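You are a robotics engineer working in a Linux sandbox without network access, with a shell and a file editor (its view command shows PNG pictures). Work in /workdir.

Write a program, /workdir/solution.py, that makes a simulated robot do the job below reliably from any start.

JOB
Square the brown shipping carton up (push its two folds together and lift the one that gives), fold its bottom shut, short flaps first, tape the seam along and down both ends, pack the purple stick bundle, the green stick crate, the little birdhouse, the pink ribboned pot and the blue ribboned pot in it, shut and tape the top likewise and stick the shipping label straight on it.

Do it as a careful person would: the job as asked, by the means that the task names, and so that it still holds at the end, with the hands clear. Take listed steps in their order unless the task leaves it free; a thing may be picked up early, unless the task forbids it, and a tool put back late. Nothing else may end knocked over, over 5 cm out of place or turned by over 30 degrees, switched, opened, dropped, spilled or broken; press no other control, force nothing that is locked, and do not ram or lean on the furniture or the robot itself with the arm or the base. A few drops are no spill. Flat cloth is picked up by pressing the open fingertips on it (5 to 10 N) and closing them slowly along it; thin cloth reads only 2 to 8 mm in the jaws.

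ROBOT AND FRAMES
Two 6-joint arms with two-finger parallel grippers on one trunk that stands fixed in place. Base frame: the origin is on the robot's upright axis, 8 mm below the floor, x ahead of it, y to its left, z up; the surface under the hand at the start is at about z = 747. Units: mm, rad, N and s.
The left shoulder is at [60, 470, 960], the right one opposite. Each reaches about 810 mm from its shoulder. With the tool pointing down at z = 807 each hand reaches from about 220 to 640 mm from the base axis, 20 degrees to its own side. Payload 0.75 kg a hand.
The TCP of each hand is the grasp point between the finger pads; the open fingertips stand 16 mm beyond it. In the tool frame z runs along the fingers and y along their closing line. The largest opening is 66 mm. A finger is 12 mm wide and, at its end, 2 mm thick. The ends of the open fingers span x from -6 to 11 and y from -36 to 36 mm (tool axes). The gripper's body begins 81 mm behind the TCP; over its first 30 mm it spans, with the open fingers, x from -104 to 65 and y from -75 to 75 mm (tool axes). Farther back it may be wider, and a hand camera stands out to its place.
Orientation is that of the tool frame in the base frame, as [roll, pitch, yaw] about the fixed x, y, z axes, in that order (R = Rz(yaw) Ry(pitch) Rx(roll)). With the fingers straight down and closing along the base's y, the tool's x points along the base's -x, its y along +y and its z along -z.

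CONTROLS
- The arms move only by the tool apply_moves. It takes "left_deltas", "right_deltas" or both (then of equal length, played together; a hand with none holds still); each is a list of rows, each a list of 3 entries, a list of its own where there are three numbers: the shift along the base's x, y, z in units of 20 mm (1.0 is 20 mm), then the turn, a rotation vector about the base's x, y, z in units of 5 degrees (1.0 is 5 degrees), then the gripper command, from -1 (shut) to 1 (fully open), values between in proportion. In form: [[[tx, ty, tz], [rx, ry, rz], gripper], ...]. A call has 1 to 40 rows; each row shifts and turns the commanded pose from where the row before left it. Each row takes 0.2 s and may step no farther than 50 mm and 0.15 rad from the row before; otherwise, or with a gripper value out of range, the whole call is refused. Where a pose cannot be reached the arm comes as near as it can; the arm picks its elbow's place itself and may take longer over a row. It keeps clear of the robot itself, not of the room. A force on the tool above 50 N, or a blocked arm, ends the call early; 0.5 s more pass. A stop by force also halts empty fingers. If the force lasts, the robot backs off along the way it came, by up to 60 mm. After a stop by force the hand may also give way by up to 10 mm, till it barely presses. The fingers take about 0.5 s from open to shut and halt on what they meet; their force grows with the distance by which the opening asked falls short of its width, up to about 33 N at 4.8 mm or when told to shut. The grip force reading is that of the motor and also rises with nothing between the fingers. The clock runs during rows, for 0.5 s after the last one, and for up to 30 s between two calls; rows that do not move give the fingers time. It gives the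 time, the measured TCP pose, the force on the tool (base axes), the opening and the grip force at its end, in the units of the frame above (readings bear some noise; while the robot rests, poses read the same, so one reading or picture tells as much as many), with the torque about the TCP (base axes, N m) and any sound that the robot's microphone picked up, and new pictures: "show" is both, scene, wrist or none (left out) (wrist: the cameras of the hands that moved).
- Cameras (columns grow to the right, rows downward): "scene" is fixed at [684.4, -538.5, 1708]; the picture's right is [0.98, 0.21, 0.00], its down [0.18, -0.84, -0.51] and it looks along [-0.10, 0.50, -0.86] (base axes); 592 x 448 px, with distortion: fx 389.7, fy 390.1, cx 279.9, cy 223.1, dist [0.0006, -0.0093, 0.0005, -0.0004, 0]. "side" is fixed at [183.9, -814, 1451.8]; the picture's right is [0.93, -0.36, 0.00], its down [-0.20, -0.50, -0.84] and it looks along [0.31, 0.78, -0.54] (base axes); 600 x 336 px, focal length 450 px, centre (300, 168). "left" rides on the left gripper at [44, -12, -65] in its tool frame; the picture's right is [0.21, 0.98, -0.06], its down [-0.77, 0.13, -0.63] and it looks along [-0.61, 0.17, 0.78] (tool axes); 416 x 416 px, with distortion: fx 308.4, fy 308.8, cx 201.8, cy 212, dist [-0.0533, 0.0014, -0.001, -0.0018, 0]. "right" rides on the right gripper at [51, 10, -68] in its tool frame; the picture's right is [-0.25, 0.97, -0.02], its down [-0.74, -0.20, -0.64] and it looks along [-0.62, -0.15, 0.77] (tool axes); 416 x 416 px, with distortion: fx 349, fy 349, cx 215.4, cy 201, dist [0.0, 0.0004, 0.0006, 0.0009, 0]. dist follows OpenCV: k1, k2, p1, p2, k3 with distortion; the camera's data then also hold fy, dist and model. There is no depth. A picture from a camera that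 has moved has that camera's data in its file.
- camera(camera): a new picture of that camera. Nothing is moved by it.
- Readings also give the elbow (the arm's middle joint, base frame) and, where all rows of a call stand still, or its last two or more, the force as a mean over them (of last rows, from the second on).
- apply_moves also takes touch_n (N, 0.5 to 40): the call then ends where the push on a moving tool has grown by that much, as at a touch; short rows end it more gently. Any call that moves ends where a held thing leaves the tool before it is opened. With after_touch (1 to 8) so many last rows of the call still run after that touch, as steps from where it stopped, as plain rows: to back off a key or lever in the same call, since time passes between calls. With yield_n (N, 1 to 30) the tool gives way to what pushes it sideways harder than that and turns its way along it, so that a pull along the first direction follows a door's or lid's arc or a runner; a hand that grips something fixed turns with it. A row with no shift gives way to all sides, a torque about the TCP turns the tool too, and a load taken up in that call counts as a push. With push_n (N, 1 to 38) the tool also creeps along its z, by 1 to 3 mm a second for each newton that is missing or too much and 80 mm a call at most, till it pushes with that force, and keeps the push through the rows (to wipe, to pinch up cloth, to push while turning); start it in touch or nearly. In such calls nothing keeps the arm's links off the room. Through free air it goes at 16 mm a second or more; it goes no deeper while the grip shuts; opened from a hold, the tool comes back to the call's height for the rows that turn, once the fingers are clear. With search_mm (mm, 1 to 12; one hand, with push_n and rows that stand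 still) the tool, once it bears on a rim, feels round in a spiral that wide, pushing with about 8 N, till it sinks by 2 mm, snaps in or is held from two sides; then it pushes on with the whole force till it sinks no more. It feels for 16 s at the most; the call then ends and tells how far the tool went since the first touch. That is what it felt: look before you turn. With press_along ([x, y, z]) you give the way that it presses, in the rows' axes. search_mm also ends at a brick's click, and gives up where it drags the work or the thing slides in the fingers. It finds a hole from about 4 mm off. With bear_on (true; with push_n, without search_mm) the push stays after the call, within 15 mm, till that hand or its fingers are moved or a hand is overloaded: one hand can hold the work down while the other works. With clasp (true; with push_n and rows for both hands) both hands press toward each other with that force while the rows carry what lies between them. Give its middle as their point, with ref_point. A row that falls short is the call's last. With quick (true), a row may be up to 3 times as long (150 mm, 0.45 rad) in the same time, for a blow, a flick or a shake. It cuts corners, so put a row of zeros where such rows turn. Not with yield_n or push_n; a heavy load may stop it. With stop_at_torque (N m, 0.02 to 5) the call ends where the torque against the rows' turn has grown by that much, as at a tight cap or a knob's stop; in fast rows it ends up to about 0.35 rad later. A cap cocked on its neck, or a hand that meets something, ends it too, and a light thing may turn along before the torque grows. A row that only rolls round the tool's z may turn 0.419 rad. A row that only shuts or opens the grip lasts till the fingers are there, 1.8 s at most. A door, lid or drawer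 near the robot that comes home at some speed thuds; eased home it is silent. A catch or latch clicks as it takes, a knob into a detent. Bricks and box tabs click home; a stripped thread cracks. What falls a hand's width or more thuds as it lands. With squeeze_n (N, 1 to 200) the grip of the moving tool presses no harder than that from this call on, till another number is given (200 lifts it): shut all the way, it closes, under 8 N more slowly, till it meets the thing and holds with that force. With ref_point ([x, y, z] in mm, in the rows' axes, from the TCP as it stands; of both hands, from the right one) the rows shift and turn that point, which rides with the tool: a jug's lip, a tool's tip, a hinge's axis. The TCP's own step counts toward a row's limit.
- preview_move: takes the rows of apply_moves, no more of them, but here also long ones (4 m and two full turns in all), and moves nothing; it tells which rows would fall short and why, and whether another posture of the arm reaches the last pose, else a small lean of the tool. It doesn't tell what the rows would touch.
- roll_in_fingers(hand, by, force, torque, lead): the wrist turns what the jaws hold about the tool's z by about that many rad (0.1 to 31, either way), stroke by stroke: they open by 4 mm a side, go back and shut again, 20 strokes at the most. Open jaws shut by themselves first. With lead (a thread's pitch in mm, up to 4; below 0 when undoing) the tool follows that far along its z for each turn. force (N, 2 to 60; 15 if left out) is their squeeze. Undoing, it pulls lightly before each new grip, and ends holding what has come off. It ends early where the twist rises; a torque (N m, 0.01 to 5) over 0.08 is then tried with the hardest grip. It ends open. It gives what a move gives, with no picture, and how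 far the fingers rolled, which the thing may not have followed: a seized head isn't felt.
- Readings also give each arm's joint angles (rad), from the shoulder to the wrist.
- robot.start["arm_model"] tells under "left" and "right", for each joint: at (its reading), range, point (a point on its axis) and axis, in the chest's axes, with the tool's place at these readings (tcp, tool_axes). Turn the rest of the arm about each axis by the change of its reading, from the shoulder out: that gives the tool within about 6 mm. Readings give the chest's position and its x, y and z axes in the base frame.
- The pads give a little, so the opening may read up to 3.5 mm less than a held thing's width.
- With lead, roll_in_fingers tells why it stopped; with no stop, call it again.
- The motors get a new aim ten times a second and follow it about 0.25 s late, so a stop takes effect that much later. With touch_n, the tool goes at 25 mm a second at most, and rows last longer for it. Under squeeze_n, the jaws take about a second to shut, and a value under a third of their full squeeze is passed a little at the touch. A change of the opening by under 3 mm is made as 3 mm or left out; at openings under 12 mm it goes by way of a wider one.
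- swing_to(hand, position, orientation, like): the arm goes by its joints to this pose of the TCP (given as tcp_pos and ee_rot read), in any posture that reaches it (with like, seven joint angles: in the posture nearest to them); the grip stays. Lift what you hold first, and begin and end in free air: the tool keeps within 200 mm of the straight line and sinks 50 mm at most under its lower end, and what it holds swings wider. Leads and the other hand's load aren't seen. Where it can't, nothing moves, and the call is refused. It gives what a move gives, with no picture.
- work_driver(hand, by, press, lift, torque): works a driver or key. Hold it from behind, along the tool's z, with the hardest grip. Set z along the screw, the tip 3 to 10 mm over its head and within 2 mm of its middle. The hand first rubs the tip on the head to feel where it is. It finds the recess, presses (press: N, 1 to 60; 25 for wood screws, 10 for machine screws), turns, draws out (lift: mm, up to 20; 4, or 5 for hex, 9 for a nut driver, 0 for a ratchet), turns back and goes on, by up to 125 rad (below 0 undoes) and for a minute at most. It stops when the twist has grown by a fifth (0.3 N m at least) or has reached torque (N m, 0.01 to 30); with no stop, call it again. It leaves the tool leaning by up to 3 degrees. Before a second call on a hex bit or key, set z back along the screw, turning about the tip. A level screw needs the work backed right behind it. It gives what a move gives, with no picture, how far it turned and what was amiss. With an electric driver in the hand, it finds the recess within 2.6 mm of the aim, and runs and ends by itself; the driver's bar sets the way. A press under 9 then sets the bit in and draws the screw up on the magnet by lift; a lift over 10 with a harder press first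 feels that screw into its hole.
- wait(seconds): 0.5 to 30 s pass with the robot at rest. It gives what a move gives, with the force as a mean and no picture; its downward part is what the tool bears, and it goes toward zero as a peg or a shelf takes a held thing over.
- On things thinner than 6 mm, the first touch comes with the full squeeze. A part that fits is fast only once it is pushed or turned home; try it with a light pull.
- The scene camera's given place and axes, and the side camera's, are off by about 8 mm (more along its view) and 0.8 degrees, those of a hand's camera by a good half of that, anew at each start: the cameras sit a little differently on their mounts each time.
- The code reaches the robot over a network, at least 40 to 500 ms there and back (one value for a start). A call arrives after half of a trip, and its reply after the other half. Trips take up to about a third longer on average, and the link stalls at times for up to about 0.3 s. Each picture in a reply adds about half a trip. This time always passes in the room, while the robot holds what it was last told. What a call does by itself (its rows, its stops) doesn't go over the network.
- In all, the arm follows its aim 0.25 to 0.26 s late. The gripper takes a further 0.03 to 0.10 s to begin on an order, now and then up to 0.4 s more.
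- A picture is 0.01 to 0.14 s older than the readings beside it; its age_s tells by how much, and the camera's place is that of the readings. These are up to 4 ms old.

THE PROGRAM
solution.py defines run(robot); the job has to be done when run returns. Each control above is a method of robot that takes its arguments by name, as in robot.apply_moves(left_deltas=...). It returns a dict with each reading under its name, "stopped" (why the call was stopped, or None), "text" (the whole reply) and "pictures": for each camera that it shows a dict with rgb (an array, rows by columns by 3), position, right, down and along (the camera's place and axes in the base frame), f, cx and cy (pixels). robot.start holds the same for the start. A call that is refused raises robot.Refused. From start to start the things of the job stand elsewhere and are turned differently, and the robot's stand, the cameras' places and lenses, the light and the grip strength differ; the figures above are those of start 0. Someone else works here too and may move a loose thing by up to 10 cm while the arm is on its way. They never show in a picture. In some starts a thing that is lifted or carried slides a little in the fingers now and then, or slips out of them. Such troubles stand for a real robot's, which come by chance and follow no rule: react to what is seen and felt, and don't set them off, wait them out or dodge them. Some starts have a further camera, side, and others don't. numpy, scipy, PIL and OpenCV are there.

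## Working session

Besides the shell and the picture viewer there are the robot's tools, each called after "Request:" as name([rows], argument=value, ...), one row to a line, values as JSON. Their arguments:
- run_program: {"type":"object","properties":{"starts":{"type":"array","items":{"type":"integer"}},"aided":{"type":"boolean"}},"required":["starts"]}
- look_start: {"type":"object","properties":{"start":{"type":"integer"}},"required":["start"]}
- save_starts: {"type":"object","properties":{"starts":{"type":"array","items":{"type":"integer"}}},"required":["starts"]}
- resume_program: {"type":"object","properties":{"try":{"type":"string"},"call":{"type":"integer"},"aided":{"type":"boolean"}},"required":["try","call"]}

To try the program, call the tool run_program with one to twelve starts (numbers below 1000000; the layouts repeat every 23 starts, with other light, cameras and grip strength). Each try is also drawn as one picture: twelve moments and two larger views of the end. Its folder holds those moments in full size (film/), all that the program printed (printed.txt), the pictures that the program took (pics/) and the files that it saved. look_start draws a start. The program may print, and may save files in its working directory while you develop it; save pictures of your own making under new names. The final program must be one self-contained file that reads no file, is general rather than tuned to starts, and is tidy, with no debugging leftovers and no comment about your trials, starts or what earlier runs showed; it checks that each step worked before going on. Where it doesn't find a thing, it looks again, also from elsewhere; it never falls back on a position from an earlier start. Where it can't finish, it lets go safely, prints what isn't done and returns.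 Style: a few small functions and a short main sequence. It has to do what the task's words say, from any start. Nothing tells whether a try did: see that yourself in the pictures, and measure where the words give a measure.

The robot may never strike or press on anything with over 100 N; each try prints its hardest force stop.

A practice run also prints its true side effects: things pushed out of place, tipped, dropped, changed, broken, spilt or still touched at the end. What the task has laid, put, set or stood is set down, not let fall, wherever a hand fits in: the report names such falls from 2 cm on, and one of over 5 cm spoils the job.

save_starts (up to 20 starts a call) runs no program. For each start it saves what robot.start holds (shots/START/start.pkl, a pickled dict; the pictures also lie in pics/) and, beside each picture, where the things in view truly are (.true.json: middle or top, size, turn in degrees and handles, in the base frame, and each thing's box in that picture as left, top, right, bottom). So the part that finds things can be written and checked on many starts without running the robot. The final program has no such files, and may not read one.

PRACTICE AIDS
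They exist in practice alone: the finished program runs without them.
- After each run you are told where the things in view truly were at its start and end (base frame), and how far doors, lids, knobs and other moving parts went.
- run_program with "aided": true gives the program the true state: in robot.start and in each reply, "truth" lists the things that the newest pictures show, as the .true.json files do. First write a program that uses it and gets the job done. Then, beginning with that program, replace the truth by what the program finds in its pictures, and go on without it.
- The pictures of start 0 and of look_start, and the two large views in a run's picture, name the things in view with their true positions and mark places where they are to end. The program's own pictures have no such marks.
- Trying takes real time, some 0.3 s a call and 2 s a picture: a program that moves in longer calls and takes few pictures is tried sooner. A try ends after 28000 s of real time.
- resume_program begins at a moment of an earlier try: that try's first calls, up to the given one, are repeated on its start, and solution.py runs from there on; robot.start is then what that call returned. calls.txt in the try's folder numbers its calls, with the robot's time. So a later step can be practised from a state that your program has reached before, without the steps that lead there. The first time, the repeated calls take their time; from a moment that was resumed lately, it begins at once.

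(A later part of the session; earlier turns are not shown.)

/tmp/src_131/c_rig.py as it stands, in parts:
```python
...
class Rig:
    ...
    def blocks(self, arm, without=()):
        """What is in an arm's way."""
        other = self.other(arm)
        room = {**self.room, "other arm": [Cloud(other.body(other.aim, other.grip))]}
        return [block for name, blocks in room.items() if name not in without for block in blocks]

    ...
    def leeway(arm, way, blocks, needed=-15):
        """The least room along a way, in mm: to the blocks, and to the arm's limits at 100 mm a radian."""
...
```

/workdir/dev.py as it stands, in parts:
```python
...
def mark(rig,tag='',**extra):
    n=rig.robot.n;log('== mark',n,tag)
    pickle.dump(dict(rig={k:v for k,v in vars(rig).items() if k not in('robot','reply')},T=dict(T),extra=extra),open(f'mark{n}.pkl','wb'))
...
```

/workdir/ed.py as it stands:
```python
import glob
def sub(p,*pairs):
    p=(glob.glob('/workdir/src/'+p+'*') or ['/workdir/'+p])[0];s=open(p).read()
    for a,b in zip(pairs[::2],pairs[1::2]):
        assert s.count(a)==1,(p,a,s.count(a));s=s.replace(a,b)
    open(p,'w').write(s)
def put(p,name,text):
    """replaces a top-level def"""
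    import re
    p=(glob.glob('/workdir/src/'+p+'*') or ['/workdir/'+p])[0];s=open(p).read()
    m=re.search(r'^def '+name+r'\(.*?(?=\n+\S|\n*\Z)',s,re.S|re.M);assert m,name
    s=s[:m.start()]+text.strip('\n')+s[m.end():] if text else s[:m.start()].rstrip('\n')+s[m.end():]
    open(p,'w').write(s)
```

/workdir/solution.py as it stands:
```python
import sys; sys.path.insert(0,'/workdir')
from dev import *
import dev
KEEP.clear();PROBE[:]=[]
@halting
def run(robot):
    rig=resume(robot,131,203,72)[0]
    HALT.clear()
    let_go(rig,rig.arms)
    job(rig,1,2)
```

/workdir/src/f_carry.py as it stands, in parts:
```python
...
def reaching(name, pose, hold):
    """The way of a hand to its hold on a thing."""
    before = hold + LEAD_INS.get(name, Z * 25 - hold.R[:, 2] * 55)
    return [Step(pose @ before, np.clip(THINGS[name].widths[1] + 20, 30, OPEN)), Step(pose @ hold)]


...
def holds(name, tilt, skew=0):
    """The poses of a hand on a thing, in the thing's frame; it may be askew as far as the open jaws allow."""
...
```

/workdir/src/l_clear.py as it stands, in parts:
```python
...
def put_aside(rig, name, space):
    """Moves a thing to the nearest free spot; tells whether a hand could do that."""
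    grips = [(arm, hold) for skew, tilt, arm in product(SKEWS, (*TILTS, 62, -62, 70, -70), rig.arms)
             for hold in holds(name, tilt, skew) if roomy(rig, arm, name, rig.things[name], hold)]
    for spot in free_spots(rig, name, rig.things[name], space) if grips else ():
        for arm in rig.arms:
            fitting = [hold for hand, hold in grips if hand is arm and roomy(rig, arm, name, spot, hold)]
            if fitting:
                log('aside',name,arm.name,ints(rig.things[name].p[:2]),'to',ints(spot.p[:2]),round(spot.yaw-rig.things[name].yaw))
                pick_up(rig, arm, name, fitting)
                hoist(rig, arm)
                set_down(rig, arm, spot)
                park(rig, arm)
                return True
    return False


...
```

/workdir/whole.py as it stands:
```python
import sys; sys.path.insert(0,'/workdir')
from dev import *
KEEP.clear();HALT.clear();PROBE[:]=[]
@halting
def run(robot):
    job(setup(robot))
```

```bash
cd /workdir && cat src/a_arm.py
```

```text
import re
from collections import deque, namedtuple
from contextlib import suppress
from functools import lru_cache, partial
from itertools import combinations, product

import cv2
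import numpy as np
from scipy import ndimage
from scipy.optimize import least_squares, minimize
from scipy.spatial import cKDTree
from scipy.spatial.transform import Rotation

X, Y, Z = np.eye(3)


class Trouble(Exception):
    """A step could not be done."""


def expect(condition, complaint):
    if not condition:
        raise Trouble(complaint)


# ---------------------------------------------------------------- geometry

def vec(*values):
    return np.array(values, float)


def unit(v):
    return np.asarray(v, float) / np.linalg.norm(v)


def spin(rotvec):
    return cv2.Rodrigues(np.asarray(rotvec, float))[0]


def turn(axis, degrees):
    return spin(unit(axis) * np.radians(degrees))


def rotvec(matrix):
    return cv2.Rodrigues(matrix)[0][:, 0]


def axes(z, x=None, y=None):
    """The rotation with this z axis whose x (or y) axis is nearest to the given one."""
    z = unit(z)
    x = unit(np.cross(y, z) if x is None else x - z * (x @ z))
    return np.stack([x, np.cross(z, x), z], 1)


class Pose:
    """A rigid frame; `pose @ other` chains frames and `pose(points)` maps points."""

    def __init__(self, p=(0, 0, 0), R=np.eye(3)):
        self.p, self.R = np.array(p, float), np.array(R, float)

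    def __matmul__(self, other):
        return Pose(self(other.p), self.R @ other.R)

    def __call__(self, points):
        return np.asarray(points, float) @ self.R.T + self.p

    def __add__(self, shift):
        return Pose(self.p + shift, self.R)

    @property
    def inv(self):
        return Pose(-self.p @ self.R, self.R.T)

    @property
    def yaw(self):
        return np.degrees(np.arctan2(self.R[1, 0], self.R[0, 0]))

    def toward(self, other, part):
        return Pose(self.p + (other.p - self.p) * part, spin(rotvec(other.R @ self.R.T) * part) @ self.R)


def placed(point, at, R):
    """The frame with rotation R whose own `point` lies `at` the given place."""
    return Pose(at - R @ point, R)


def apart(a, b):
    """How far two poses differ, in mm at a hand's width from their origins."""
    return np.linalg.norm(a.p - b.p) + 50 * np.linalg.norm(a.R - b.R)


# ---------------------------------------------------------------- arms

UPPER_ARM, FOREARM, HAND, ELBOW_CRANK, REACH = 305.9, 300.0, 199.7, 0.1974, 598
JOINT_MIN = vec(-3.054, -1.815, 0.21, -3.054, -1.832, -3.054)
JOINT_MAX = vec(3.054, 1.221, 3.106, 3.054, 2.199, 3.054)
JOINT_FRICTION = np.radians([0.24, 0.7, 0.55, 0.28, 0.33, 0.3])
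JOINT_SAG = np.radians([0, 0.22, 0.1, 0.9, 0.4, 0])
JOINT_STIFFNESS = vec(150, 270, 270, 95, 95, 20)
OPEN, ROW_SECONDS = 66.0, 0.2
TIP, NO_LOAD = vec(0, 0, 16), (0.0, (0, 0, 0))


def forward(q):
    """The tool's pose and the elbow's place, from the shoulder."""
    waist = spin(Z * q[0])
    elbow = waist @ spin(Y * (q[1] + ELBOW_CRANK))[:, 2] * UPPER_ARM
    forearm = waist @ spin(Y * (q[1] + q[2]))
    R = forearm @ spin(Z * q[3]) @ spin(Y * q[4]) @ spin(Z * q[5])
    return Pose(elbow + forearm[:, 2] * FOREARM + R[:, 2] * HAND, R), elbow


def inverse(pose):
    """The joint angles for a tool pose from the shoulder, with the wrist bent either way."""
    wrist = pose.p - pose.R[:, 2] * HAND
    bend = np.arccos(np.clip((wrist @ wrist - UPPER_ARM ** 2 - FOREARM ** 2) / (2 * UPPER_ARM * FOREARM), -1, 1))
    lift = np.arctan2(np.hypot(*wrist[:2]), wrist[2])
    lift -= np.arctan2(FOREARM * np.sin(bend), UPPER_ARM + FOREARM * np.cos(bend))
    waist = np.arctan2(wrist[1], wrist[0])
    M = (spin(Z * waist) @ spin(Y * (lift + bend))).T @ pose.R
    return [vec(waist, lift - ELBOW_CRANK, bend + ELBOW_CRANK, np.arctan2(s * M[1, 2], s * M[0, 2]),
                s * np.arccos(np.clip(M[2, 2], -1, 1)), np.arctan2(s * M[2, 1], -s * M[2, 0])) for s in (1, -1)]


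def joint_margin(q):
    return min((q - JOINT_MIN).min(), (JOINT_MAX - q).min())


def slack(q):
    """How far the joints are from their limits, the arm from being stretched out and the hand from the forearm."""
    bracket = np.arccos(-0.88 * np.sin(q[4]) * np.cos(q[5]) - 0.46 * np.cos(q[4]))
    return min(joint_margin(q) - 0.04, q[2] - 0.52, bracket - 0.5)


def stride(a, b):
    """The step between two postures, in rows."""
    p, q = forward(a)[0], forward(b)[0]
    return max(np.abs(b - a).max() / 0.22, np.linalg.norm(q.p - p.p) / 44, np.linalg.norm(q.R - p.R) / 0.186)


def joint_torque(q, load, force, at):
    """N m on each joint from the arm's weight with a load (kg, place), and from a force at a point of the tool."""
    tool, elbow = forward(q)
    wrist = tool.p - tool.R[:, 2] * HAND
    across, along = spin(Z * q[0])[:, 1], unit(wrist - elbow)
    points = np.array([Z * 0, Z * 0, elbow, wrist, wrist, wrist])
    hinges = np.array([Z, across, across, along, spin(along * q[3]) @ across, tool.R[:, 2]])
    masses = [(0.8, elbow * 0.7, 2), (0.74, elbow + (wrist - elbow) * 0.63, 3), (0.67, tool((-10, 0, -110)), 6),
              (load[0], tool(load[1]), 6)]
    levers = sum(kg * (place - points) * (np.arange(6) < carriers)[:, None] for kg, place, carriers in masses)
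    weight = 9.81e-3 * (levers[:, 0] * hinges[:, 1] - levers[:, 1] * hinges[:, 0])
    return weight, 1e-3 * (np.cross(hinges, tool(at) - points) @ force)


class Step:
    """A goal for a hand: a pose or joint angles, an opening, and the force it is to press with there."""

    def __init__(self, to=None, grip=None, force=(0, 0, 0)):
        self.to, self.grip, self.force = to, grip, np.array(force, float)

    @classmethod
    def of(cls, goal):
        return goal if isinstance(goal, cls) else cls(grip=goal) if goal is None or np.isscalar(goal) else cls(goal)


def steps_of(way):
    """A way is a list of steps, poses, openings and pauses, or a list of legs that are such lists."""
    return [step for leg in way for step in steps_of(leg)] if isinstance(way, (list, tuple)) else [Step.of(way)]


class Arm:
    """One arm: its calibration, its aim, and the lead that its soft joints need."""

    def __init__(self, name, reply):
        self.name, self.side = name, 1 if name == "left" else -1
        self.signs = vec(-self.side, 1, 1, -self.side, 1, -self.side)
        self.mount = vec(60, 470 * self.side, 960)
        self.base, self.offsets = Pose(self.mount), np.zeros(6)
        self.unload()
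        self.read(reply)
        self.grip, self.camera = self.width, Camera(self, reply["pictures"][name])
        self.restart()

    def unload(self):
        self.held = self.hold = self.gripped_width = None
        self.load, self.contact, self.cargo = NO_LOAD, TIP, TIP

    def read(self, reply):
        self.motors = np.array(reply[self.name + "_joint angles"])[[0, 1, 3, 4, 5, 6]] * self.signs
        self.told = Pose(reply[self.name + "_tcp_pos"],
                         Rotation.from_euler("xyz", reply[self.name + "_ee_rot"]).as_matrix())
        self.width = reply[self.name + "_grip_width"]

    def restart(self):
        """Takes the measured pose as the aim, as the robot does after a stop."""
        self.aim, self.sure = self.motors.copy(), False
        sag = 0.85 * JOINT_SAG * joint_torque(self.motors, NO_LOAD, Z * 0, TIP)[0]
        self.command = forward(self.motors - sag)[0] + self.mount
        self.drag, self.trim, self.force = np.zeros(6), np.zeros(6), np.zeros(3)

    @property
    def row(self):
        return self.aim, self.grip, self.force

    @property
    def idle_grip(self):
        return 0 if self.held else OPEN

    def pose_at(self, motors):
        return self.base @ forward(motors + self.offsets)[0]

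    @property
    def pose(self):
        return self.pose_at(self.motors)

    @property
    def goal(self):
        return self.pose_at(self.aim)

    def postures(self, pose):
        return [q - self.offsets for q in inverse(self.base.inv @ pose)]

    def solve(self, pose, near):
        q = self.postures(pose)[int(near[4] + self.offsets[4] < 0)]
        return q + 2 * np.pi * np.round((near - q) / (2 * np.pi))

    def trace(self, way):
        """The least slack along a way in the better posture, with the joint angles and openings that it passes."""
        steps, opening = [], self.grip
        for step in steps_of(way):
            opening = opening if step.grip is None else step.grip
            steps.append((steps[-1][0] if step.to is None else step.to, opening))
        options = []
        for first in self.postures(steps[0][0]):
            rows, least = [(first, steps[0][1])], min(slack(first), 2.5 * abs(first[4]) - 0.1)
            for (a, _), (b, opening) in zip(steps, steps[1:]):
                count = int(np.linalg.norm(a.R - b.R) / 0.3 + np.linalg.norm(a.p - b.p) / 25) + 1
                for part in np.arange(1, count + 1) / count if least > -0.5 else ():
                    q = self.solve(a.toward(b, part), rows[-1][0])
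                    least = min(least, slack(q), 2.5 * q[4] * np.sign(first[4]) - 0.1, 0.5 - abs(q[3] - rows[-1][0][3]) / 4)
                    rows.append((q, opening))
            options.append((min(least, 0.3) - 0.01 * abs(first[3]), rows))
        return max(options, key=lambda option: option[0])

    def body(self, q, opening):
        """Points on the forearm, the hand and what it holds."""
        tool, elbow = forward(q + self.offsets)
        forearm = Pose(elbow, spin(Z * q[0]) @ spin(Y * (q[1] + q[2])))
        held = self.width if opening == 0 == self.grip else 0
        points = [forearm(FOREARM_POINTS), tool(hand_points(round(max(opening, held)))), tool(self.cargo)]
        return self.base(np.vstack(points))

    def seconds(self, row, step, speed, rate):
        q, grip, force = row
        if step.to is None:
            return 0
        a, b = self.pose_at(q), step.to if isinstance(step.to, Pose) else self.pose_at(step.to)
        angle = np.linalg.norm(rotvec(b.R @ a.R.T) if isinstance(step.to, Pose) else step.to - q)
        return max(np.linalg.norm(b.p - a.p) / speed, np.degrees(angle) / rate, np.linalg.norm(step.force - force) / 20)

    def leg(self, row, step, count):
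        """So many rows of (joint angles, opening, force) from this row to the step; poses in a straight line."""
        q, grip, force = row
        if step.to is None:
            return [(q, grip if step.grip is None else step.grip, force)] * count
        start, rows = self.pose_at(q), []
        for part in np.arange(1, count + 1) / count:
            if isinstance(step.to, Pose):
                q = self.solve(start.toward(step.to, part), q)
                if joint_margin(q) < -0.03 or q[2] < JOINT_MIN[2] + 0.02:
                    raise Trouble(f"the {self.name} arm cannot reach {np.round(step.to.p)}")
            else:
                q = row[0] + (step.to - row[0]) * part
            opening = grip if step.grip is None else grip + (step.grip - grip) * part
            rows.append((q, opening, force + (step.force - force) * part))
        return rows

    def correct(self):
        """A joint that fell short gets more lead; one that went too far is led the other way."""
        miss = self.aim - self.motors
        way = np.sign(miss) * (np.abs(miss) > 0.0015)
        self.trim = np.clip(self.trim + miss * (way * self.drag > 0.7), -0.03, 0.03)
        self.drag = np.where(way, way, self.drag)

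    def rows_to(self, q, grip, force):
        """The shift and turn of the command that bring the motors to q, against friction and gravity."""
        step = q - self.aim
        self.drag += (np.sign(step) - self.drag) * (1 - np.exp(-np.abs(step) / 0.005))
        self.trim *= np.exp(-np.abs(step).max() / 0.5)
        torque, push = joint_torque(q, self.load, force, self.contact)
        friction = JOINT_FRICTION + np.radians(0.08) * abs(torque[1]) * vec(0, 1, 0, 0, 0, 0)
        lead = self.drag * friction - JOINT_SAG * torque + push / JOINT_STIFFNESS + self.trim
        command = forward(np.clip(q + lead, JOINT_MIN + 0.02, JOINT_MAX - 0.02))[0] + self.mount
        shift, twist = command.p - self.command.p, rotvec(command.R @ self.command.R.T)
        part = 1 / max(1, np.linalg.norm(shift) / 49, np.linalg.norm(twist) / 0.148)
        self.aim, self.command, self.grip, self.force = q, self.command.toward(command, part), grip, force
        return [(shift * part / 20).tolist(), (np.degrees(twist) * part / 5).tolist(),
                float(np.clip(2 * grip / OPEN - 1, -1, 1))]
```

```bash
cd /workdir && python3 - <<'E'
from ed import *
put('l_','roomy','''
def roomy(rig, arm, name, pose, hold, least=-2):
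    return rig.leeway(arm, reaching(name, pose, hold), rig.blocks(arm, (name, "other arm"))) > least


def grips_on(rig, name, least):
    return [(arm, hold) for skew, tilt, arm in product(SKEWS, (*TILTS, 62, -62, 70, -70), rig.arms)
            for hold in holds(name, tilt, skew) if roomy(rig, arm, name, rig.things[name], hold, least)]
''')
sub('l_','''    grips = [(arm, hold) for skew, tilt, arm in product(SKEWS, (*TILTS, 62, -62, 70, -70), rig.arms)
             for hold in holds(name, tilt, skew) if roomy(rig, arm, name, rig.things[name], hold)]
''','''    grips = grips_on(rig, name, -2) or grips_on(rig, name, -8)
''')
E
```

```text
(no output)
```

Request:
resume_program(try="131_start72", call=203, aided=true)

```text
start 72: the program ran to its end; ended at 766 s after 119 calls; force stops 0; side effects: none; picture: runs/140_start72/film.png
truly, at the start (base frame, mm): brown shipping carton middle [426.0, 45.0, 751.0], turned -79.0 degrees; purple stick bundle middle [480.0, 260.0, 762.0], turned 16.0 degrees; brown shipping carton inside top [382.0, 36.0, 838.0], turned -79.0 degrees; green stick crate middle [330.0, 310.0, 766.0], turned 40.0 degrees; little birdhouse middle [627.0, 61.0, 781.0], turned -77.0 degrees; pink ribboned pot middle [587.0, 408.0, 780.0], turned 41.0 degrees; blue ribboned pot middle [626.0, 169.0, 780.0], turned 161.0 degrees; shipping label middle [665.0, -301.0, 825.0], turned -83.0 degrees; brown shipping carton back bottom flap middle [368.0, -140.0, 761.0], turned to 0.0 degrees (shut 90.0, open 0.0); brown shipping carton front bottom flap middle [334.0, 26.0, 751.0], turned to 0.0 degrees (shut 90.0, open 0.0); brown shipping carton back wall middle [460.0, -122.0, 761.0], turned to 178.0 degrees (shut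 90.0, open 0.0); brown shipping carton left bottom flap middle [331.0, 61.0, 758.0], turned to 0.0 degrees (shut 90.0, open 0.0); brown shipping carton left wall middle [419.0, 79.0, 758.0], turned to 2.0 degrees (shut 90.0, open 0.0); brown shipping carton back top flap middle [552.0, -103.0, 761.0], turned to 0.0 degrees (shut 90.0, open 0.0); brown shipping carton front top flap middle [518.0, 63.0, 751.0], turned to 0.0 degrees (shut 90.0, open 0.0); brown shipping carton left top flap middle [507.0, 97.0, 758.0], turned to 0.0 degrees (shut 90.0, open 0.0)
truly, at the end (base frame, mm): brown shipping carton middle [426.0, 45.0, 751.0], turned -79.0 degrees; purple stick bundle middle [476.0, 307.0, 762.0], turned 9.0 degrees; brown shipping carton inside top [382.0, 36.0, 838.0], turned -79.0 degrees; green stick crate middle [330.0, 310.0, 766.0], turned 40.0 degrees; little birdhouse middle [650.0, 2.0, 781.0], turned -73.0 degrees; pink ribboned pot middle [587.0, 408.0, 780.0], turned 41.0 degrees; blue ribboned pot middle [626.0, 169.0, 780.0], turned 161.0 degrees; shipping label middle [665.0, -301.0, 825.0], turned -83.0 degrees; teal satin reel middle [423.0, -540.0, 758.0], turned -39.0 degrees; red tape gun middle [444.0, -306.0, 779.0], turned -13.0 degrees; brown shipping carton right bottom flap middle [378.0, -174.0, 754.0], turned to -0.0 degrees (shut 90.0, open 0.0); orange satin reel middle [439.0, -660.0, 758.0], turned -119.0 degrees; brown shipping carton back bottom flap middle [368.0, -140.0, 761.0], turned to 0.0 degrees (shut 90.0, open 0.0)
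truly, parts that move: brown shipping carton back bottom flap turns from 90 (shut) to 0 (open) degrees: 0 at the start, 0 to 0 on the way, 0 at the end; brown shipping carton front bottom flap turns from 90 (shut) to 0 (open) degrees: 0 at the start, 0 to 0 on the way, 0 at the end; brown shipping carton back wall turns from 90 (shut) to 0 (open) degrees: 178 at the start, 178 to 178 on the way, 178 at the end; brown shipping carton left bottom flap turns from 90 (shut) to 0 (open) degrees: 0 at the start, 0 to 0 on the way, 0 at the end; brown shipping carton left wall turns from 90 (shut) to 0 (open) degrees: 2 at the start, 2 to 2 on the way, 2 at the end; brown shipping carton back top flap turns from 90 (shut) to 0 (open) degrees: 0 at the start, 0 to 0.5 on the way, 0.5 at the end; brown shipping carton front top flap turns from 90 (shut) to 0 (open) degrees: 0 at the start, 0 to 0 on the way, 0 at the end; brown shipping carton left top flap turns from 90 (shut) to 0 (open) degrees: 0 at the start, 0 to 0 on the way, 0 at the end
```

```bash
cd /workdir && cat runs/140_start72/log.txt | cut -c1-200; cat src/b_shapes.py
```

```text
flat to [430 100 752] 0
aside little birdhouse right [641 4] to [659 -161] -48
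217 saw little birdhouse [640 6 752] -72 0.26 err [-2 5]
220 saw+ little birdhouse [641 5 752] -73 0.63 err [-1 4]
   closer 0.54 [ 0.  -0.6]
   lag [-5.8 -1.6 -2.6] centred 59.4
   unsettled 234 right [1 0 4] [2 -5 -14 20 -11] [-1 -4 -9 16 -3] [2 -2 3 -31 0] [-1 -4 1 13 1]
235 grip little birdhouse right 57.9
TROUBLE the fingers did not shut on the little birdhouse as they should ['make_room103', '<genexpr>103', 'put_aside80', 'pick_up108', 'expect23']
== mark 236 trouble
flat to [430 100 752] 0
aside little birdhouse left [641 4] to [624 72] 21
251 saw little birdhouse [643 6 752] -71 0.87 err [1 3]
   unsettled 256 left [0 0 -4] [1 0 -1 -8 1] [1 -3 3 -8 1] [0 -2 -2 9 -1] [1 4 -2 5 -2]
   closer 0.00 [0.1 1.9]
TROUBLE the little birdhouse is not where it was ['make_room103', '<genexpr>103', 'put_aside80', 'pick_up105', 'close_in89', 'expect23']
== mark 260 trouble
flat to [430 100 752] 0
aside little birdhouse right [643 6] to [723 -397] 0
275 saw little birdhouse [641 8 752] -72 0.00 err [-1 5]
278 saw+ little birdhouse [641 5 752] -76 0.67 err [-1 2]
   closer 0.00 [ 0.1 -2.4]
TROUBLE the little birdhouse is not where it was ['make_room103', '<genexpr>103', 'put_aside80', 'pick_up105', 'close_in89', 'expect23']
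== mark 286 trouble
flat to [430 100 752] 0
aside little birdhouse right [641 5] to [658 -160] -48
300 saw little birdhouse [639 8 752] -70 0.30 err [-3 5]
304 saw+ little birdhouse [642 7 752] -70 0.65 err [0 4]
   closer 0.00 [ 0.  -0.5]
TROUBLE the little birdhouse is not where it was ['make_room103', '<genexpr>103', 'put_aside80', 'pick_up105', 'close_in89', 'expect23']
== mark 313 trouble
HALT Trouble('the little birdhouse is not where it was') [16, 10, 121, 58, 103, 103, 80, 105, 89, 23]


# ---------------------------------------------------------------- shapes

DOWN = axes(-Z, -X)
CARD, HALF_WIDTH, HALF_LENGTH, RIM, FLAP_END = 3.5, 86.7, 121.7, 47.0, 136.0
LID = RIM + 1.5 * CARD
BACK, LEFT, FRONT, RIGHT = range(4)
SHUT = (90, 90, 90, 90)


class Block:
    """A box about the origin of a frame, its upright edges rounded by some radius."""

    def __init__(self, pose, size, radius=0):
        self.pose, self.half, self.radius = pose, np.array(size, float) / 2, radius

    def distance(self, points):
        d = np.abs((points - self.pose.p) @ self.pose.R) - self.half
        flat = d[..., :2] + self.radius
        flat = np.linalg.norm(np.maximum(flat, 0), axis=-1) + np.minimum(flat.max(-1), 0) - self.radius
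        return np.hypot(np.maximum(flat, 0), np.maximum(d[..., 2], 0)) + np.minimum(np.maximum(flat, d[..., 2]), 0)

    def outline(self, *levels):
        """Points round the block at levels from -1 (its foot) to 1 (its top)."""
        angles = np.radians(np.arange(0, 360, 30 if self.radius else 45))
        ways = np.stack([np.cos(angles), np.sin(angles), 0 * angles], 1)
        ring = np.sign(ways.round(3)) * (self.half - self.radius) + ways * self.radius
        return self.pose(np.vstack([ring + Z * self.half * level for level in levels]))

    def filling(self):
        return self.pose(grid(*(np.linspace(-half, half, int(half / 10) + 2) for half in self.half)))


class Cloud:
    """A body that is known by points on it."""

    def __init__(self, points):
        self.tree = cKDTree(points)

    def distance(self, points):
        return self.tree.query(points, distance_upper_bound=70)[0] - 20


def clearance(points, blocks):
    """The least distance of each set of points from the blocks."""
    return np.min([block.distance(points).min(-1) for block in blocks], 0)


def grid(xs, ys, zs):
    return np.stack(np.meshgrid(xs, ys, zs, indexing="ij"), -1).reshape(-1, 3).astype(float)


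FOREARM_POINTS = grid((-25, 25), (-30, 30), np.linspace(30, 300, 8))


def finger_points(opening, side):
    widths = [(z, np.interp(z, (-48, 16), (27, 6)), np.interp(z, (-48, 16), (26, 3))) for z in (16, 6, -6, -20, -34, -48, -65)]
    return np.vstack([grid((-half, 0, half), side * (opening / 2 + vec(0, thick)), (z,)) for z, half, thick in widths])


@lru_cache
def hand_points(opening):
    """Points on the fingers, their rail, both cameras and the wrist, in the tool frame."""
    parts = [grid((-18, 22), np.linspace(-76, 76, 7), (-81, -103)), grid((50, 65), (-18, 18), (-75, -95)),
             grid((-60, -85, -110), (-25, 0, 25), (-102, -143)), grid((-35, 0, 35), (-35, 0, 35), (-130, -165, -200))]
    return np.vstack(parts + [finger_points(opening, side) for side in (1, -1)])


class Carton:
    """The tube about its middle: x to the back wall, y to the left one, z to the upper flaps.

    Shear and flap angles are in degrees; a flap counts inward from the plane of its wall."""

    def __init__(self, pose, shear=0, upper=(0, 0, 0, 0), lower=(0, 0, 0, 0)):
        self.pose, self.shear, self.upper, self.lower = pose, shear, np.array(upper, float), np.array(lower, float)

    def but(self, **changes):
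        return Carton(**{**vars(self), **changes})

    def wall(self, side):
        """The middle of a wall, with x pointing out of the carton."""
        skew, R = turn(Z, -self.shear), turn(Z, 90 * side)
        if side in (BACK, FRONT):
            return self.pose @ Pose(skew @ R @ X * HALF_WIDTH, R)
        return self.pose @ Pose(R @ X * HALF_LENGTH, skew @ R)

    def flap(self, side, angle, end=1):
        """The middle of a flap's hinge, with z along the flap and x out of its outer face."""
        height = RIM + CARD * (side in (BACK, FRONT))
        return self.wall(side) @ Pose(Z * height * end, turn(X, 90 - 90 * end) @ turn(Y, -angle))

    def panels(self):
        """The corners of each wall and flap."""
        panels = []
        for side, half in enumerate((HALF_LENGTH, HALF_WIDTH) * 2):
            flap = grid((-1, 1), (3 - half, half - 3), (0, 84 + CARD * (side % 2)))
            panels += [self.wall(side)(grid((-1, 1), (-half, half), (-50, 50))),
                       self.flap(side, self.upper[side])(flap), self.flap(side, self.lower[side], -1)(flap)]
        return panels

    def bulk(self):
        """The carton as one solid, and the flaps that stand out from it."""
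        top, foot = (max(LID, RIM + 89 * np.cos(np.radians(angles)).max()) for angles in (self.upper, self.lower))
        skew = 2 * HALF_WIDTH * abs(np.sin(np.radians(self.shear)))
        size = (2 * HALF_WIDTH + CARD, 2 * HALF_LENGTH + CARD + skew, top + foot)
        return [Block(self.pose @ Pose(Z * (top - foot) / 2), size)] + [
            Block(self.flap(side, angle) @ Pose((-15, 0, 44)), (34, 240 - 70 * (side % 2), 88))
            for side, angle in enumerate(self.upper) if angle < 0]

    def lining(self):
        """The walls and upper flaps, thickened outward, for work inside the carton."""
        return [Block(frame @ Pose((40 - CARD / 2, 0, middle)), (80, 240 - 70 * (side % 2), height)) for side in range(4)
                for frame, middle, height in ((self.wall(side), 0, 100), (self.flap(side, self.upper[side]), 44, 88))]
```

```bash
cd /workdir && ls runs/140_start72/pics | grep png | tr '\n' ' '; cat src/e_sight.py
```

```text
239_scene.png 254_right.png 257_left.png 264_right.png 268_right.png 274_scene.png 290_left.png 299_left.png 300_scene.png 316_right.png 319_left.png 326_right.png 327_scene.png 342_right.png 346_left.png 354_right.png 355_scene.png 

# ---------------------------------------------------------------- finding things

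# Colours by the logarithms of red and of blue over green.
COLOURS = {"grey": (0, 0), "table": (-0.22, 0.13), "pale": (0.05, -0.15), "brown": (0.2, -0.3), "purple": (0.6, 0.75), "green": (-0.42, -0.7),
           "pink": (0.95, 0.47), "blue": (-0.75, 0.58), "red": (0.78, -0.05)}
SHADES = [*COLOURS, "white", "dark"]
CARDBOARD = "brown or pale, maybe purple green pink blue"


def balance(camera, views):
    """Takes a camera's grey from its own fingers, the only part of its pictures that is always dark."""
    pictures = np.array([view.rgb for view in views if view.camera is camera])
    brightest = pictures.max((0, 3))
    fingers = ndimage.binary_erosion(brightest < cv2.threshold(brightest, 0, 1, cv2.THRESH_OTSU)[0], iterations=5)
    camera.grey = pictures[:, fingers].mean((0, 1))


@lru_cache(64)
def classified(view):
    """Each pixel's place in the list of shades; the camera's own fingers count as dark."""
    rgb = (cv2.GaussianBlur(view.rgb, (0, 0), 0.6) / view.camera.grey + 0.03).astype(np.float32)
    tint = np.log(rgb[..., ::2] / rgb[..., 1:2])
    nearest = np.argmin([((tint - colour) ** 2).sum(-1) for colour in COLOURS.values()], 0)
    dark = ndimage.binary_opening((nearest == 0) & (rgb[..., 1] < 1.9), iterations=2)
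    white = cv2.morphologyEx(np.uint8((nearest <= 1) & (rgb[..., 0] > 2.6)), cv2.MORPH_CLOSE, np.ones((7, 7)))
    tool = view.camera.arm.pose_at(view.motors)
    fingers = silhouette(view, [tool(finger_points(view.opening, side)[:30]) for side in (1, -1)])
    return np.select([fingers > 0, white > 0, dark], [SHADES.index(shade) for shade in ("dark", "white", "dark")], nearest)


@lru_cache(64)
def evidence(view, colour):
    """From 1 where a pixel has one of these colours to -1 where not; the dark robot may hide anything."""
    sure = colour.partition("maybe")[0]
    votes = np.float32([1 if shade in sure else 0 if shade in colour + "dark" else -1 for shade in SHADES])
    return cv2.GaussianBlur(votes[classified(view)], (0, 0), 1.2)


def silhouette(view, parts):
    canvas = np.zeros(view.rgb.shape[:2], np.uint8)
    for part in parts:
        corners = (np.clip(view.project(part), -3000, 3000) * 16).astype(np.int32)
        cv2.fillConvexPoly(canvas, cv2.convexHull(corners), 1, shift=4)
    return canvas


def support(views, colour, parts):
    """How many pixels speak for a body of these convex parts, less those that speak against it."""
    masks = [silhouette(view, parts) for view in views]
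    return sum(cv2.mean(evidence(view, colour), mask)[0] * cv2.countNonZero(mask) for view, mask in zip(views, masks))


def likeness(views, colour, parts):
    """From 0 to 1: how well a body's outline fits the patch of its colour."""
    hits, misses = 0, 30
    for view in views:
        votes, inside = evidence(view, colour), silhouette(view, parts)
        around = cv2.dilate(inside, np.ones((21, 21))) > inside
        hits += votes[inside > 0].clip(0).sum()
        misses += votes[around].clip(0).sum() - votes[inside > 0].clip(None, 0).sum()
    return hits / (hits + misses)


def climb(score, start, steps, rounds=(1, -0.5, 0.3)):
    """The best values near the start; those with no step stay."""
    values, steps = np.array(start, float), np.diag(steps)[np.flatnonzero(steps)]
    for size in rounds:
        simplex = np.eye(len(steps) + 1)[:, 1:] * size
        values = values + minimize(lambda x: -score(values + x @ steps), simplex[0], method="Nelder-Mead",
                                   options=dict(initial_simplex=simplex, xatol=abs(size) / 8, fatol=np.inf)).x @ steps
    return values


def level(x, y, z, yaw):
    return Pose((x, y, z), turn(Z, yaw))


def chart(views, colour, height):
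    """Spots 5 mm apart on a level, and the mean evidence of a colour at each."""
    spots = grid(np.arange(100, 900, 5), np.arange(-700, 700, 5), (height,)).reshape(160, 280, 3)
    total, weights = np.zeros((160, 280)), 0.05
    for view in views:
        votes = view.sample(evidence(view, colour), spots)
        steepness = ((view.pose.p[2] - height) / np.linalg.norm(view.pose.p - spots, axis=-1)) ** 4
        total, weights = total + votes * steepness, weights + np.abs(votes) * steepness
    return spots, total / weights


def showing(views, point, most=8):
    """The views that show a point best."""
    return sorted(views, key=lambda view: (np.abs(view.project(point) / view.camera.size - 0.5).max() > 0.5,
                                           unit(point - view.pose.p)[2]))[:most]


def disc(x, y, z, radius):
    return Block(Pose((x, y, z)), (2 * radius, 2 * radius, 0), radius).outline(0)


def upright(*size, radius=0):
    return [Block(Pose(Z * size[2] / 2), size, radius)]


# A thing's telling colour and the convex parts that have it, the turn that leaves them alike, its solid shape,
# the least and most width in the fingers, the height of its frame above the table, and its weight.
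Thing = namedtuple("Thing", "colour parts symmetry blocks widths height kg", defaults=(None, 0, 0.03))
THINGS = {
    "flat carton": Thing("brown or pale", [np.vstack([grid(span, (cut - 289.5, -50), (1, 13)), grid(span, (119.5 - cut,), (1, 7))])
                                   for span, cut in (((-47, 47), 0), ((-134, 134), 4))], 180,
                         [Block(Pose((0, -85, 6)), (272, 412, 12))]),
    "tape gun": Thing("red or pink", [disc(36, 8.5, 24, 37.4), grid((-151, -25), (-28, -8), (-12, 12))], 360,
                      [Block(Pose((36, 8.5, 0)), (110, 110, 56), 55), Block(Pose((-88, -18, 0)), (126, 24, 30)),
                       Block(level(112, -33, 0, -32), (92, 36, 56), 12)], (16, 28), 29, 0.3),
    "label": Thing("white, maybe pale", [grid((-56, 56), (-37, 37), (0,))], 180,
                   [Block(Pose((10, 0, -38)), (130, 110, 76))], (-1, 6), 75),
    "purple stick bundle": Thing("purple", [grid((13 * end, 55 * end), (-15, 15), (1, 23)) for end in (1, -1)], 180,
                                 upright(112, 30, 24), (20, 42)),
    "green stick crate": Thing("green", [grid((x, 36), (y, 22), (4, 31)) * (end, end, 1) for x, y in ((-36, 13), (27, -22))
                                         for end in (1, -1)], 180, upright(74, 48, 32), (40, 54)),
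    "little birdhouse": Thing("green", [np.vstack([grid((0,), (-23, 23), (62,)), grid((x,), (-23, 23), (42,))])
                                        for x in (-23, 23)], 180, upright(50, 48, 62), (30, 56)),
    "pink ribboned pot": Thing("pink", [disc(0, 0, 57, 21)], 1, upright(50, 50, 61, radius=24), (40, 55)),
    "blue ribboned pot": Thing("blue", [disc(0, 0, 57, 21)], 1, upright(50, 50, 61, radius=24), (40, 55))}


# Where the carton is worked on; there the arms have the reach and the strength for it.
Places = namedtuple("Places", "upturned lying upright")


def solids(name, pose):
    return [Block(pose @ block.pose, 2 * block.half, block.radius) for block in THINGS[name].blocks]


def fit_thing(views, name, starts, climbing=0):
    """The pose of a thing near one of these that suits the views best, how well it fits and how plainly they show it."""
    def score(values):
        return support(seen, colour, [level(*values)(part) for part in parts])

    colour, parts, symmetry = THINGS[name][:3]
    middle = np.mean(parts[0], 0)
    seen = showing(views, starts[0](middle))
    rough = max((climb(score, (*start.p, start.yaw), (8, 8, 0, 12), [2]) for start in starts), key=score)
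    *place, yaw = climb(score, rough, (4, 4, climbing, 3))
    pose = level(*place, yaw - symmetry * np.round((yaw - starts[0].yaw) / symmetry))
    shown = sum(np.abs(view.sample(evidence(view, colour), pose([(parts[0] + middle) / 2]))).mean() for view in seen)
    return pose, likeness(seen, colour, [pose(part) for part in parts]), min(shown, 1)


def locate(views, name, guess, region, climbing=0):
    """The pose of a thing within a region, level with a guess and turned like it, and how well it fits there."""
    colour, parts, symmetry = THINGS[name][:3]
    middle = np.mean(parts[0], 0)
    spots, votes = chart(views, colour, guess(middle)[2])
    blur = np.ptp(np.vstack(parts)[:, :2], axis=0).min() / 15
    heat = ndimage.gaussian_filter(votes.clip(0), blur) - ndimage.gaussian_filter(votes.clip(0), 2 * blur)
    heat *= region.distance(spots) < 0
    peaks = (heat == ndimage.maximum_filter(heat, 7)) & (heat > max(0.5 * heat.max(), 0.05))
    groups = [[placed(middle, spot, turn(Z, yaw)) for yaw in guess.yaw + np.arange(0, symmetry, 36)]
              for spot in spots[peaks][np.argsort(-heat[peaks])[:4]]]
    found = [fit_thing(views, name, starts, climbing) for starts in [[guess]] + groups if views]
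    return max((one for one in found if region.distance(one[0].p) < 0), key=lambda one: one[1] * one[2], default=(guess, 0))[:2]


def remember(rig, name, pose):
    rig.things[name], rig.room[name] = pose, solids(name, pose)
    return pose


def overlook(rig, arm, target, bearing=0):
    """A list with a view of a target from above, from the arm's side or so many degrees round from there."""
    toward = turn(Z, -arm.side * bearing) @ unit((arm.mount - target) * (X + Y))
    return look(rig, arm, target, [target + toward * out + Z * up for out, up in ((110, 330), (190, 280), (260, 230))])


def glance(views, name, last):
    """The pose of a thing that has hardly moved, and how well it fits; a low view tells little of how far off a good is."""
    pose, fit, _ = fit_thing(views, name, [last], 2 * (name == "label"))
    ahead = unit(last(THINGS[name].parts[0]).mean(0) - views[0].pose.p) * (X + Y) * (name in GOODS)
    return pose + ahead * (ahead @ (last.p - pose.p)), fit * (apart(pose, last) < 15)


def see(rig, name, views=()):
    """Finds a thing anew and notes its place; unless these views show it where it was, further ones are taken."""
    last, views = rig.things[name], list(views)
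    if views:
        pose, fit = glance(views, name, last);seen_log(rig,name,pose,fit)
        if fit > 0.62:
            return remember(rig, name, pose)
    arm = min(rig.arms, key=lambda arm: (bool(arm.held) or arm.force.any(), np.linalg.norm(arm.mount - last.p)))
    for bearing in (0, 50, -50):
        views += overlook(rig, arm, last.p, bearing)
        pose, fit = locate(views, name, last, Block(last, (400, 400, 400), 200));seen_log(rig,name,pose,fit,'+')
        if fit > 0.62:
            return remember(rig, name, pose)
    raise Trouble(f"the {name} is not to be seen")


def strays(rig, views):
    """The goods whose colour these views show where there should be none of them."""
    def astray(view, colour):
        known = silhouette(view, [block.outline(-1, 1) for item in rig.things.items() for block in solids(*item)])
        return (evidence(view, colour)[cv2.dilate(known, np.ones((31, 31))) == 0] > 0.9).sum() > 400

    return [name for name in GOODS if name not in rig.packed and any(astray(view, THINGS[name].colour) for view in views)]


def fit_carton(views, guess, loose):
    """The carton that fits the views best, and how well; `loose` tells if its shear and each upper flap may differ."""
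    def carton(values):
        box = Carton(Pose(guess.pose.p + (*values[:2], 0), turn(Z, values[2]) @ guess.pose.R), guess.shear + values[3],
                     np.minimum(guess.upper + values[4:], np.maximum(guess.upper, 90)), guess.lower)
        return box.but(pose=box.pose + Z * (guess.wall(FRONT).p - box.wall(FRONT).p))

    def score(values):
        return support(views, CARDBOARD, carton(values).panels()) - 0.5 * values[4:] @ values[4:]

    rough = climb(score, np.zeros(8), (10, 10, 5, 6 * loose[0], 0, 0, 0, 0), (2, -1))
    box = carton(climb(score, rough, (3, 3, 1.5, *np.multiply(loose, (2, 8, 8, 8, 8)))))
    return box, likeness(views, CARDBOARD, box.panels())


def view_carton(rig, guess, arms):
    middle = guess.bulk()[0].pose.p
    drops = (40, 0, 80) if min(*guess.upper, *guess.lower) > 75 else (0, 40, 80)
    rig.carton, rig.room["carton"] = guess, guess.bulk()
    return [view for arm, (ahead, aside) in product(arms, ((120, 220), (-80, 250))) for view in look(
        rig, arm, middle, [middle + (ahead - drop, (aside + drop / 2) * arm.side, 300 - drop) for drop in drops])]


def see_carton(rig, guess, arms, loose=(0, 1, 1, 1, 1), others=()):
    """Finds the carton near a guess, or near one of some others, and notes it; returns these hands' views of it."""
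    views = view_carton(rig, guess, arms)
    box, fit = max((fit_carton(views, one, loose) for one in (guess, *others)), key=lambda option: option[1]);carton_log(rig,guess,box,fit,views)
    expect(fit > (0.85 if box.upper.min() < 75 else 0.75), "the carton does not stand as it should")
    rig.carton, rig.room["carton"] = box, box.bulk()
    return views


def reach_carton(rig, ways):
    """Brings hands to the start of their ways and makes sure that the carton is still where it was seen."""
    rig.travel(ways)
    views = [snap(rig, arm) for arm in ways];carton_log(rig,rig.carton,rig.carton,likeness(views, CARDBOARD, rig.carton.panels()),views,'near')
    expect(likeness(views, CARDBOARD, rig.carton.panels()) > 0.6, "the carton is not where it was")


def table_top(views, flat):
    """The space over the table, as a block whose middle lies in the table's surface."""
    spots, votes = chart(views, "table pale brown purple green pink blue red", flat.p[2])
    patches = ndimage.label(ndimage.binary_opening(ndimage.gaussian_filter(votes, 1) > 0, iterations=3))[0]
    bare = (patches == np.bincount(patches[patches > 0]).argmax()) & (chart(views, "table", flat.p[2])[1] > 0)
    middle, size, yaw = cv2.minAreaRect(spots[ndimage.binary_opening(bare, iterations=2)][:, :2].astype(np.float32))
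    return Block(level(*middle, flat.p[2], yaw), (*size, 300))


def leaning_board(views, spots, table):
    """The board with the folding instructions; most of the spots that the views have in common lie on it."""
    def board(values):
        return Block(level(*values) @ Pose((0, 0, 137), turn(Y, 30)), (10, 430, 310))

    start = (*np.median(spots[(spots[:, 2] > table + 30) & (spots[:, 0] > 600)], 0)[:2], table, 0)
    seen = showing(views, vec(*start[:3]), 14)
    return board(climb(lambda values: support(seen, "white grey pale brown", [board(values).outline(-1, -0.3)]), start, (20, 20, 0, 4)))


def take_stock(rig):
    """Calibrates the arms and finds everything on the table."""
    rig.room = {"table": [Block(Pose((500, 0, 735)), (2000, 2000, 200))], "board": [Block(Pose((900, 0, 735)), (520, 2000, 600))]}
    views = survey(rig)
    spots = calibrate(rig.arms, views);keep(rig,views,spots)
    chart_table(rig, views, spots)


def chart_table(rig, views, spots):
    for arm in rig.arms:
        balance(arm.camera, views)
    ahead = Pose((430, 0, 740))
    flat, fit = locate(views, "flat carton", ahead, Block(ahead, (700, 1000, 300)), 4)
    expect(fit > 0.85, "the flat carton is not to be seen")
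    rig.table, height = table_top(views, flat), flat.p[2]
    turrets = [Block(Pose(arm.mount - Z * 50), (190, 190, 180), 95) for arm in rig.arms]
    rig.room = {"table": [Block(Pose((500, 0, height - 50)), (2000, 2000, 100))],
                "stand": [Block(Pose((0, 0, 735)), (360, 1400, 200)), *turrets], "board": [leaning_board(views, spots, height)]}
    for name, thing in THINGS.items():
        pose, fit = locate(views, name, Pose(rig.table.pose.p + Z * thing.height), rig.table);seen_log(rig,name,pose,fit)
        remember(rig, name, pose)
        if fit < 0.7:
            see(rig, name)
    rig.places = Places(level(380, -28, height + FLAP_END, 33), Pose((400, -13, height + HALF_WIDTH + CARD / 2), turn(Y, -90)),
                        level(378, -48, height + LID, 44))
    rig.gun_home = rig.things["tape gun"]
```

```bash
cd /workdir && cat both.sh; time sh both.sh an25.py "0 1 2 3 4 5 6 7 8 9 10 11" "12 13 14 15 16 17 18 19 20 21 22" > /dev/null; grep -c "mark.* 9 " tmp/o1 tmp/o2; grep -h "TROUBLE\|Error\|HALT" tmp/o1 tmp/o2 | cut -c1-200; nproc
```

```text
export OMP_NUM_THREADS=1; (python3 $1 ${2:-0 1 2 3 4 5} > tmp/o1 2>&1 &  python3 $1 ${3:-6 7 8 9 10 11} > tmp/o2 2>&1; wait); cat tmp/o1 tmp/o2
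tmp/o1:0
tmp/o2:0
2
real	6m5.987s
user	11m11.124s
sys	0m10.012s
```

```bash
cd /workdir && cat an25.py | head -30; tail -5 tmp/o1 | cut -c1-200; wc -l tmp/o1 tmp/o2; cp whole.py solution.py; rm -rf /tmp/src_141; cp -r src /tmp/src_141
```

```text
from an21 import *
blind()
for s in sys.argv[1:]:
    rig=stocked(s);rig.heard=[];rig.sags=deque(SAGS);rig.bound_for=None;height=rig.table.pose.p[2];exec(re.search(r'rig.places = .*\n.*',open('/workdir/src/e_sight.py').read())[0]);rig.gun_home=rig.things['tape gun']
    o=[];dev.log=lambda *a:o.append(' '.join(map(str,a))) if not {'grip','flap','topple','   roller','   pinch','   end','tints','   miss','   closer 1.00','   peeled','   on lid'}&set(map(str,a[:2])) else 0
    dev.break_open=lambda rig,flat,h:rig.both(squeezing(flat,BREAKING)) or True
    LL=iter([None,dev.Pose(R=turn(Z,134))]);dev.label_on_lid=lambda rig:next(LL)
    def prep(rig):
        g=make_room(rig);sv=dev.overlook;dev.overlook=lambda *a:(remember(rig,'flat carton',g),sv(*a))[1];slide_flat(rig,g);dev.overlook=sv
    for what,step in JOB[1:int(os.environ.get('N',99))]:
        t=time.time()
        try: step(rig);time.time()-t>8 and o.append('<%s %.0f>'%(step.__name__,time.time()-t))
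        except Trouble as e: o.append('TROUBLE %s %s'%(e,[l.name+str(l.lineno) for l in traceback.extract_tb(e.__traceback__)][1:]));break
    print(s,'; '.join(o).replace('   views ','v').replace(' ribboned','').replace(' stick',''),flush=True)
7 flat to [430 80 731] -6; aside purple bundle left [339 265] to [339 283] 10; back [36 -46] 0; stowage 5.5 l-30[24 -48 -60]0.06 l-15[-24 48 165]0.15 l-15[48 36 -15]0.22 l-42[-24 -84 -105]0.13 l-30[-4
8 flat to [465 20 744] -12; aside green crate left [577 157] to [594 184] 21; aside pink pot left [513 183] to [593 276] -21; aside blue pot left [291 123] to [264 159] 10; <make_room 10>; back [0 -9]
9 flat to [430 -40 737] 0; aside purple bundle right [648 -132] to [665 -178] 0; aside green crate left [444 120] to [444 188] 0; aside pink pot left [344 117] to [298 163] 0; <make_room 8>; back [0 0
10 flat to [465 40 747] -12; back [0 -36] 0; stowage 4.5 l-30[24 -48 -60]0.09 l-15[-24 60 150]0.17 l-15[48 36 -15]0.24 l-42[-12 -84 -105]0.17 l-30[-48 0 -150]0.25; <pack 17>; back [0 0] 0
11 flat to [465 120 740] 0; aside tape gun right [435 -253] to [435 -333] 0; back [109 46] 10; stowage 5.5 l-15[-12 0 -150]0.12 l-30[24 -48 -60]0.08 l15[0 84 -75]0.17 l-15[-48 48 -165]0.28 l-42[-24 -8
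  12 tmp/o1
  11 tmp/o2
  23 total
```

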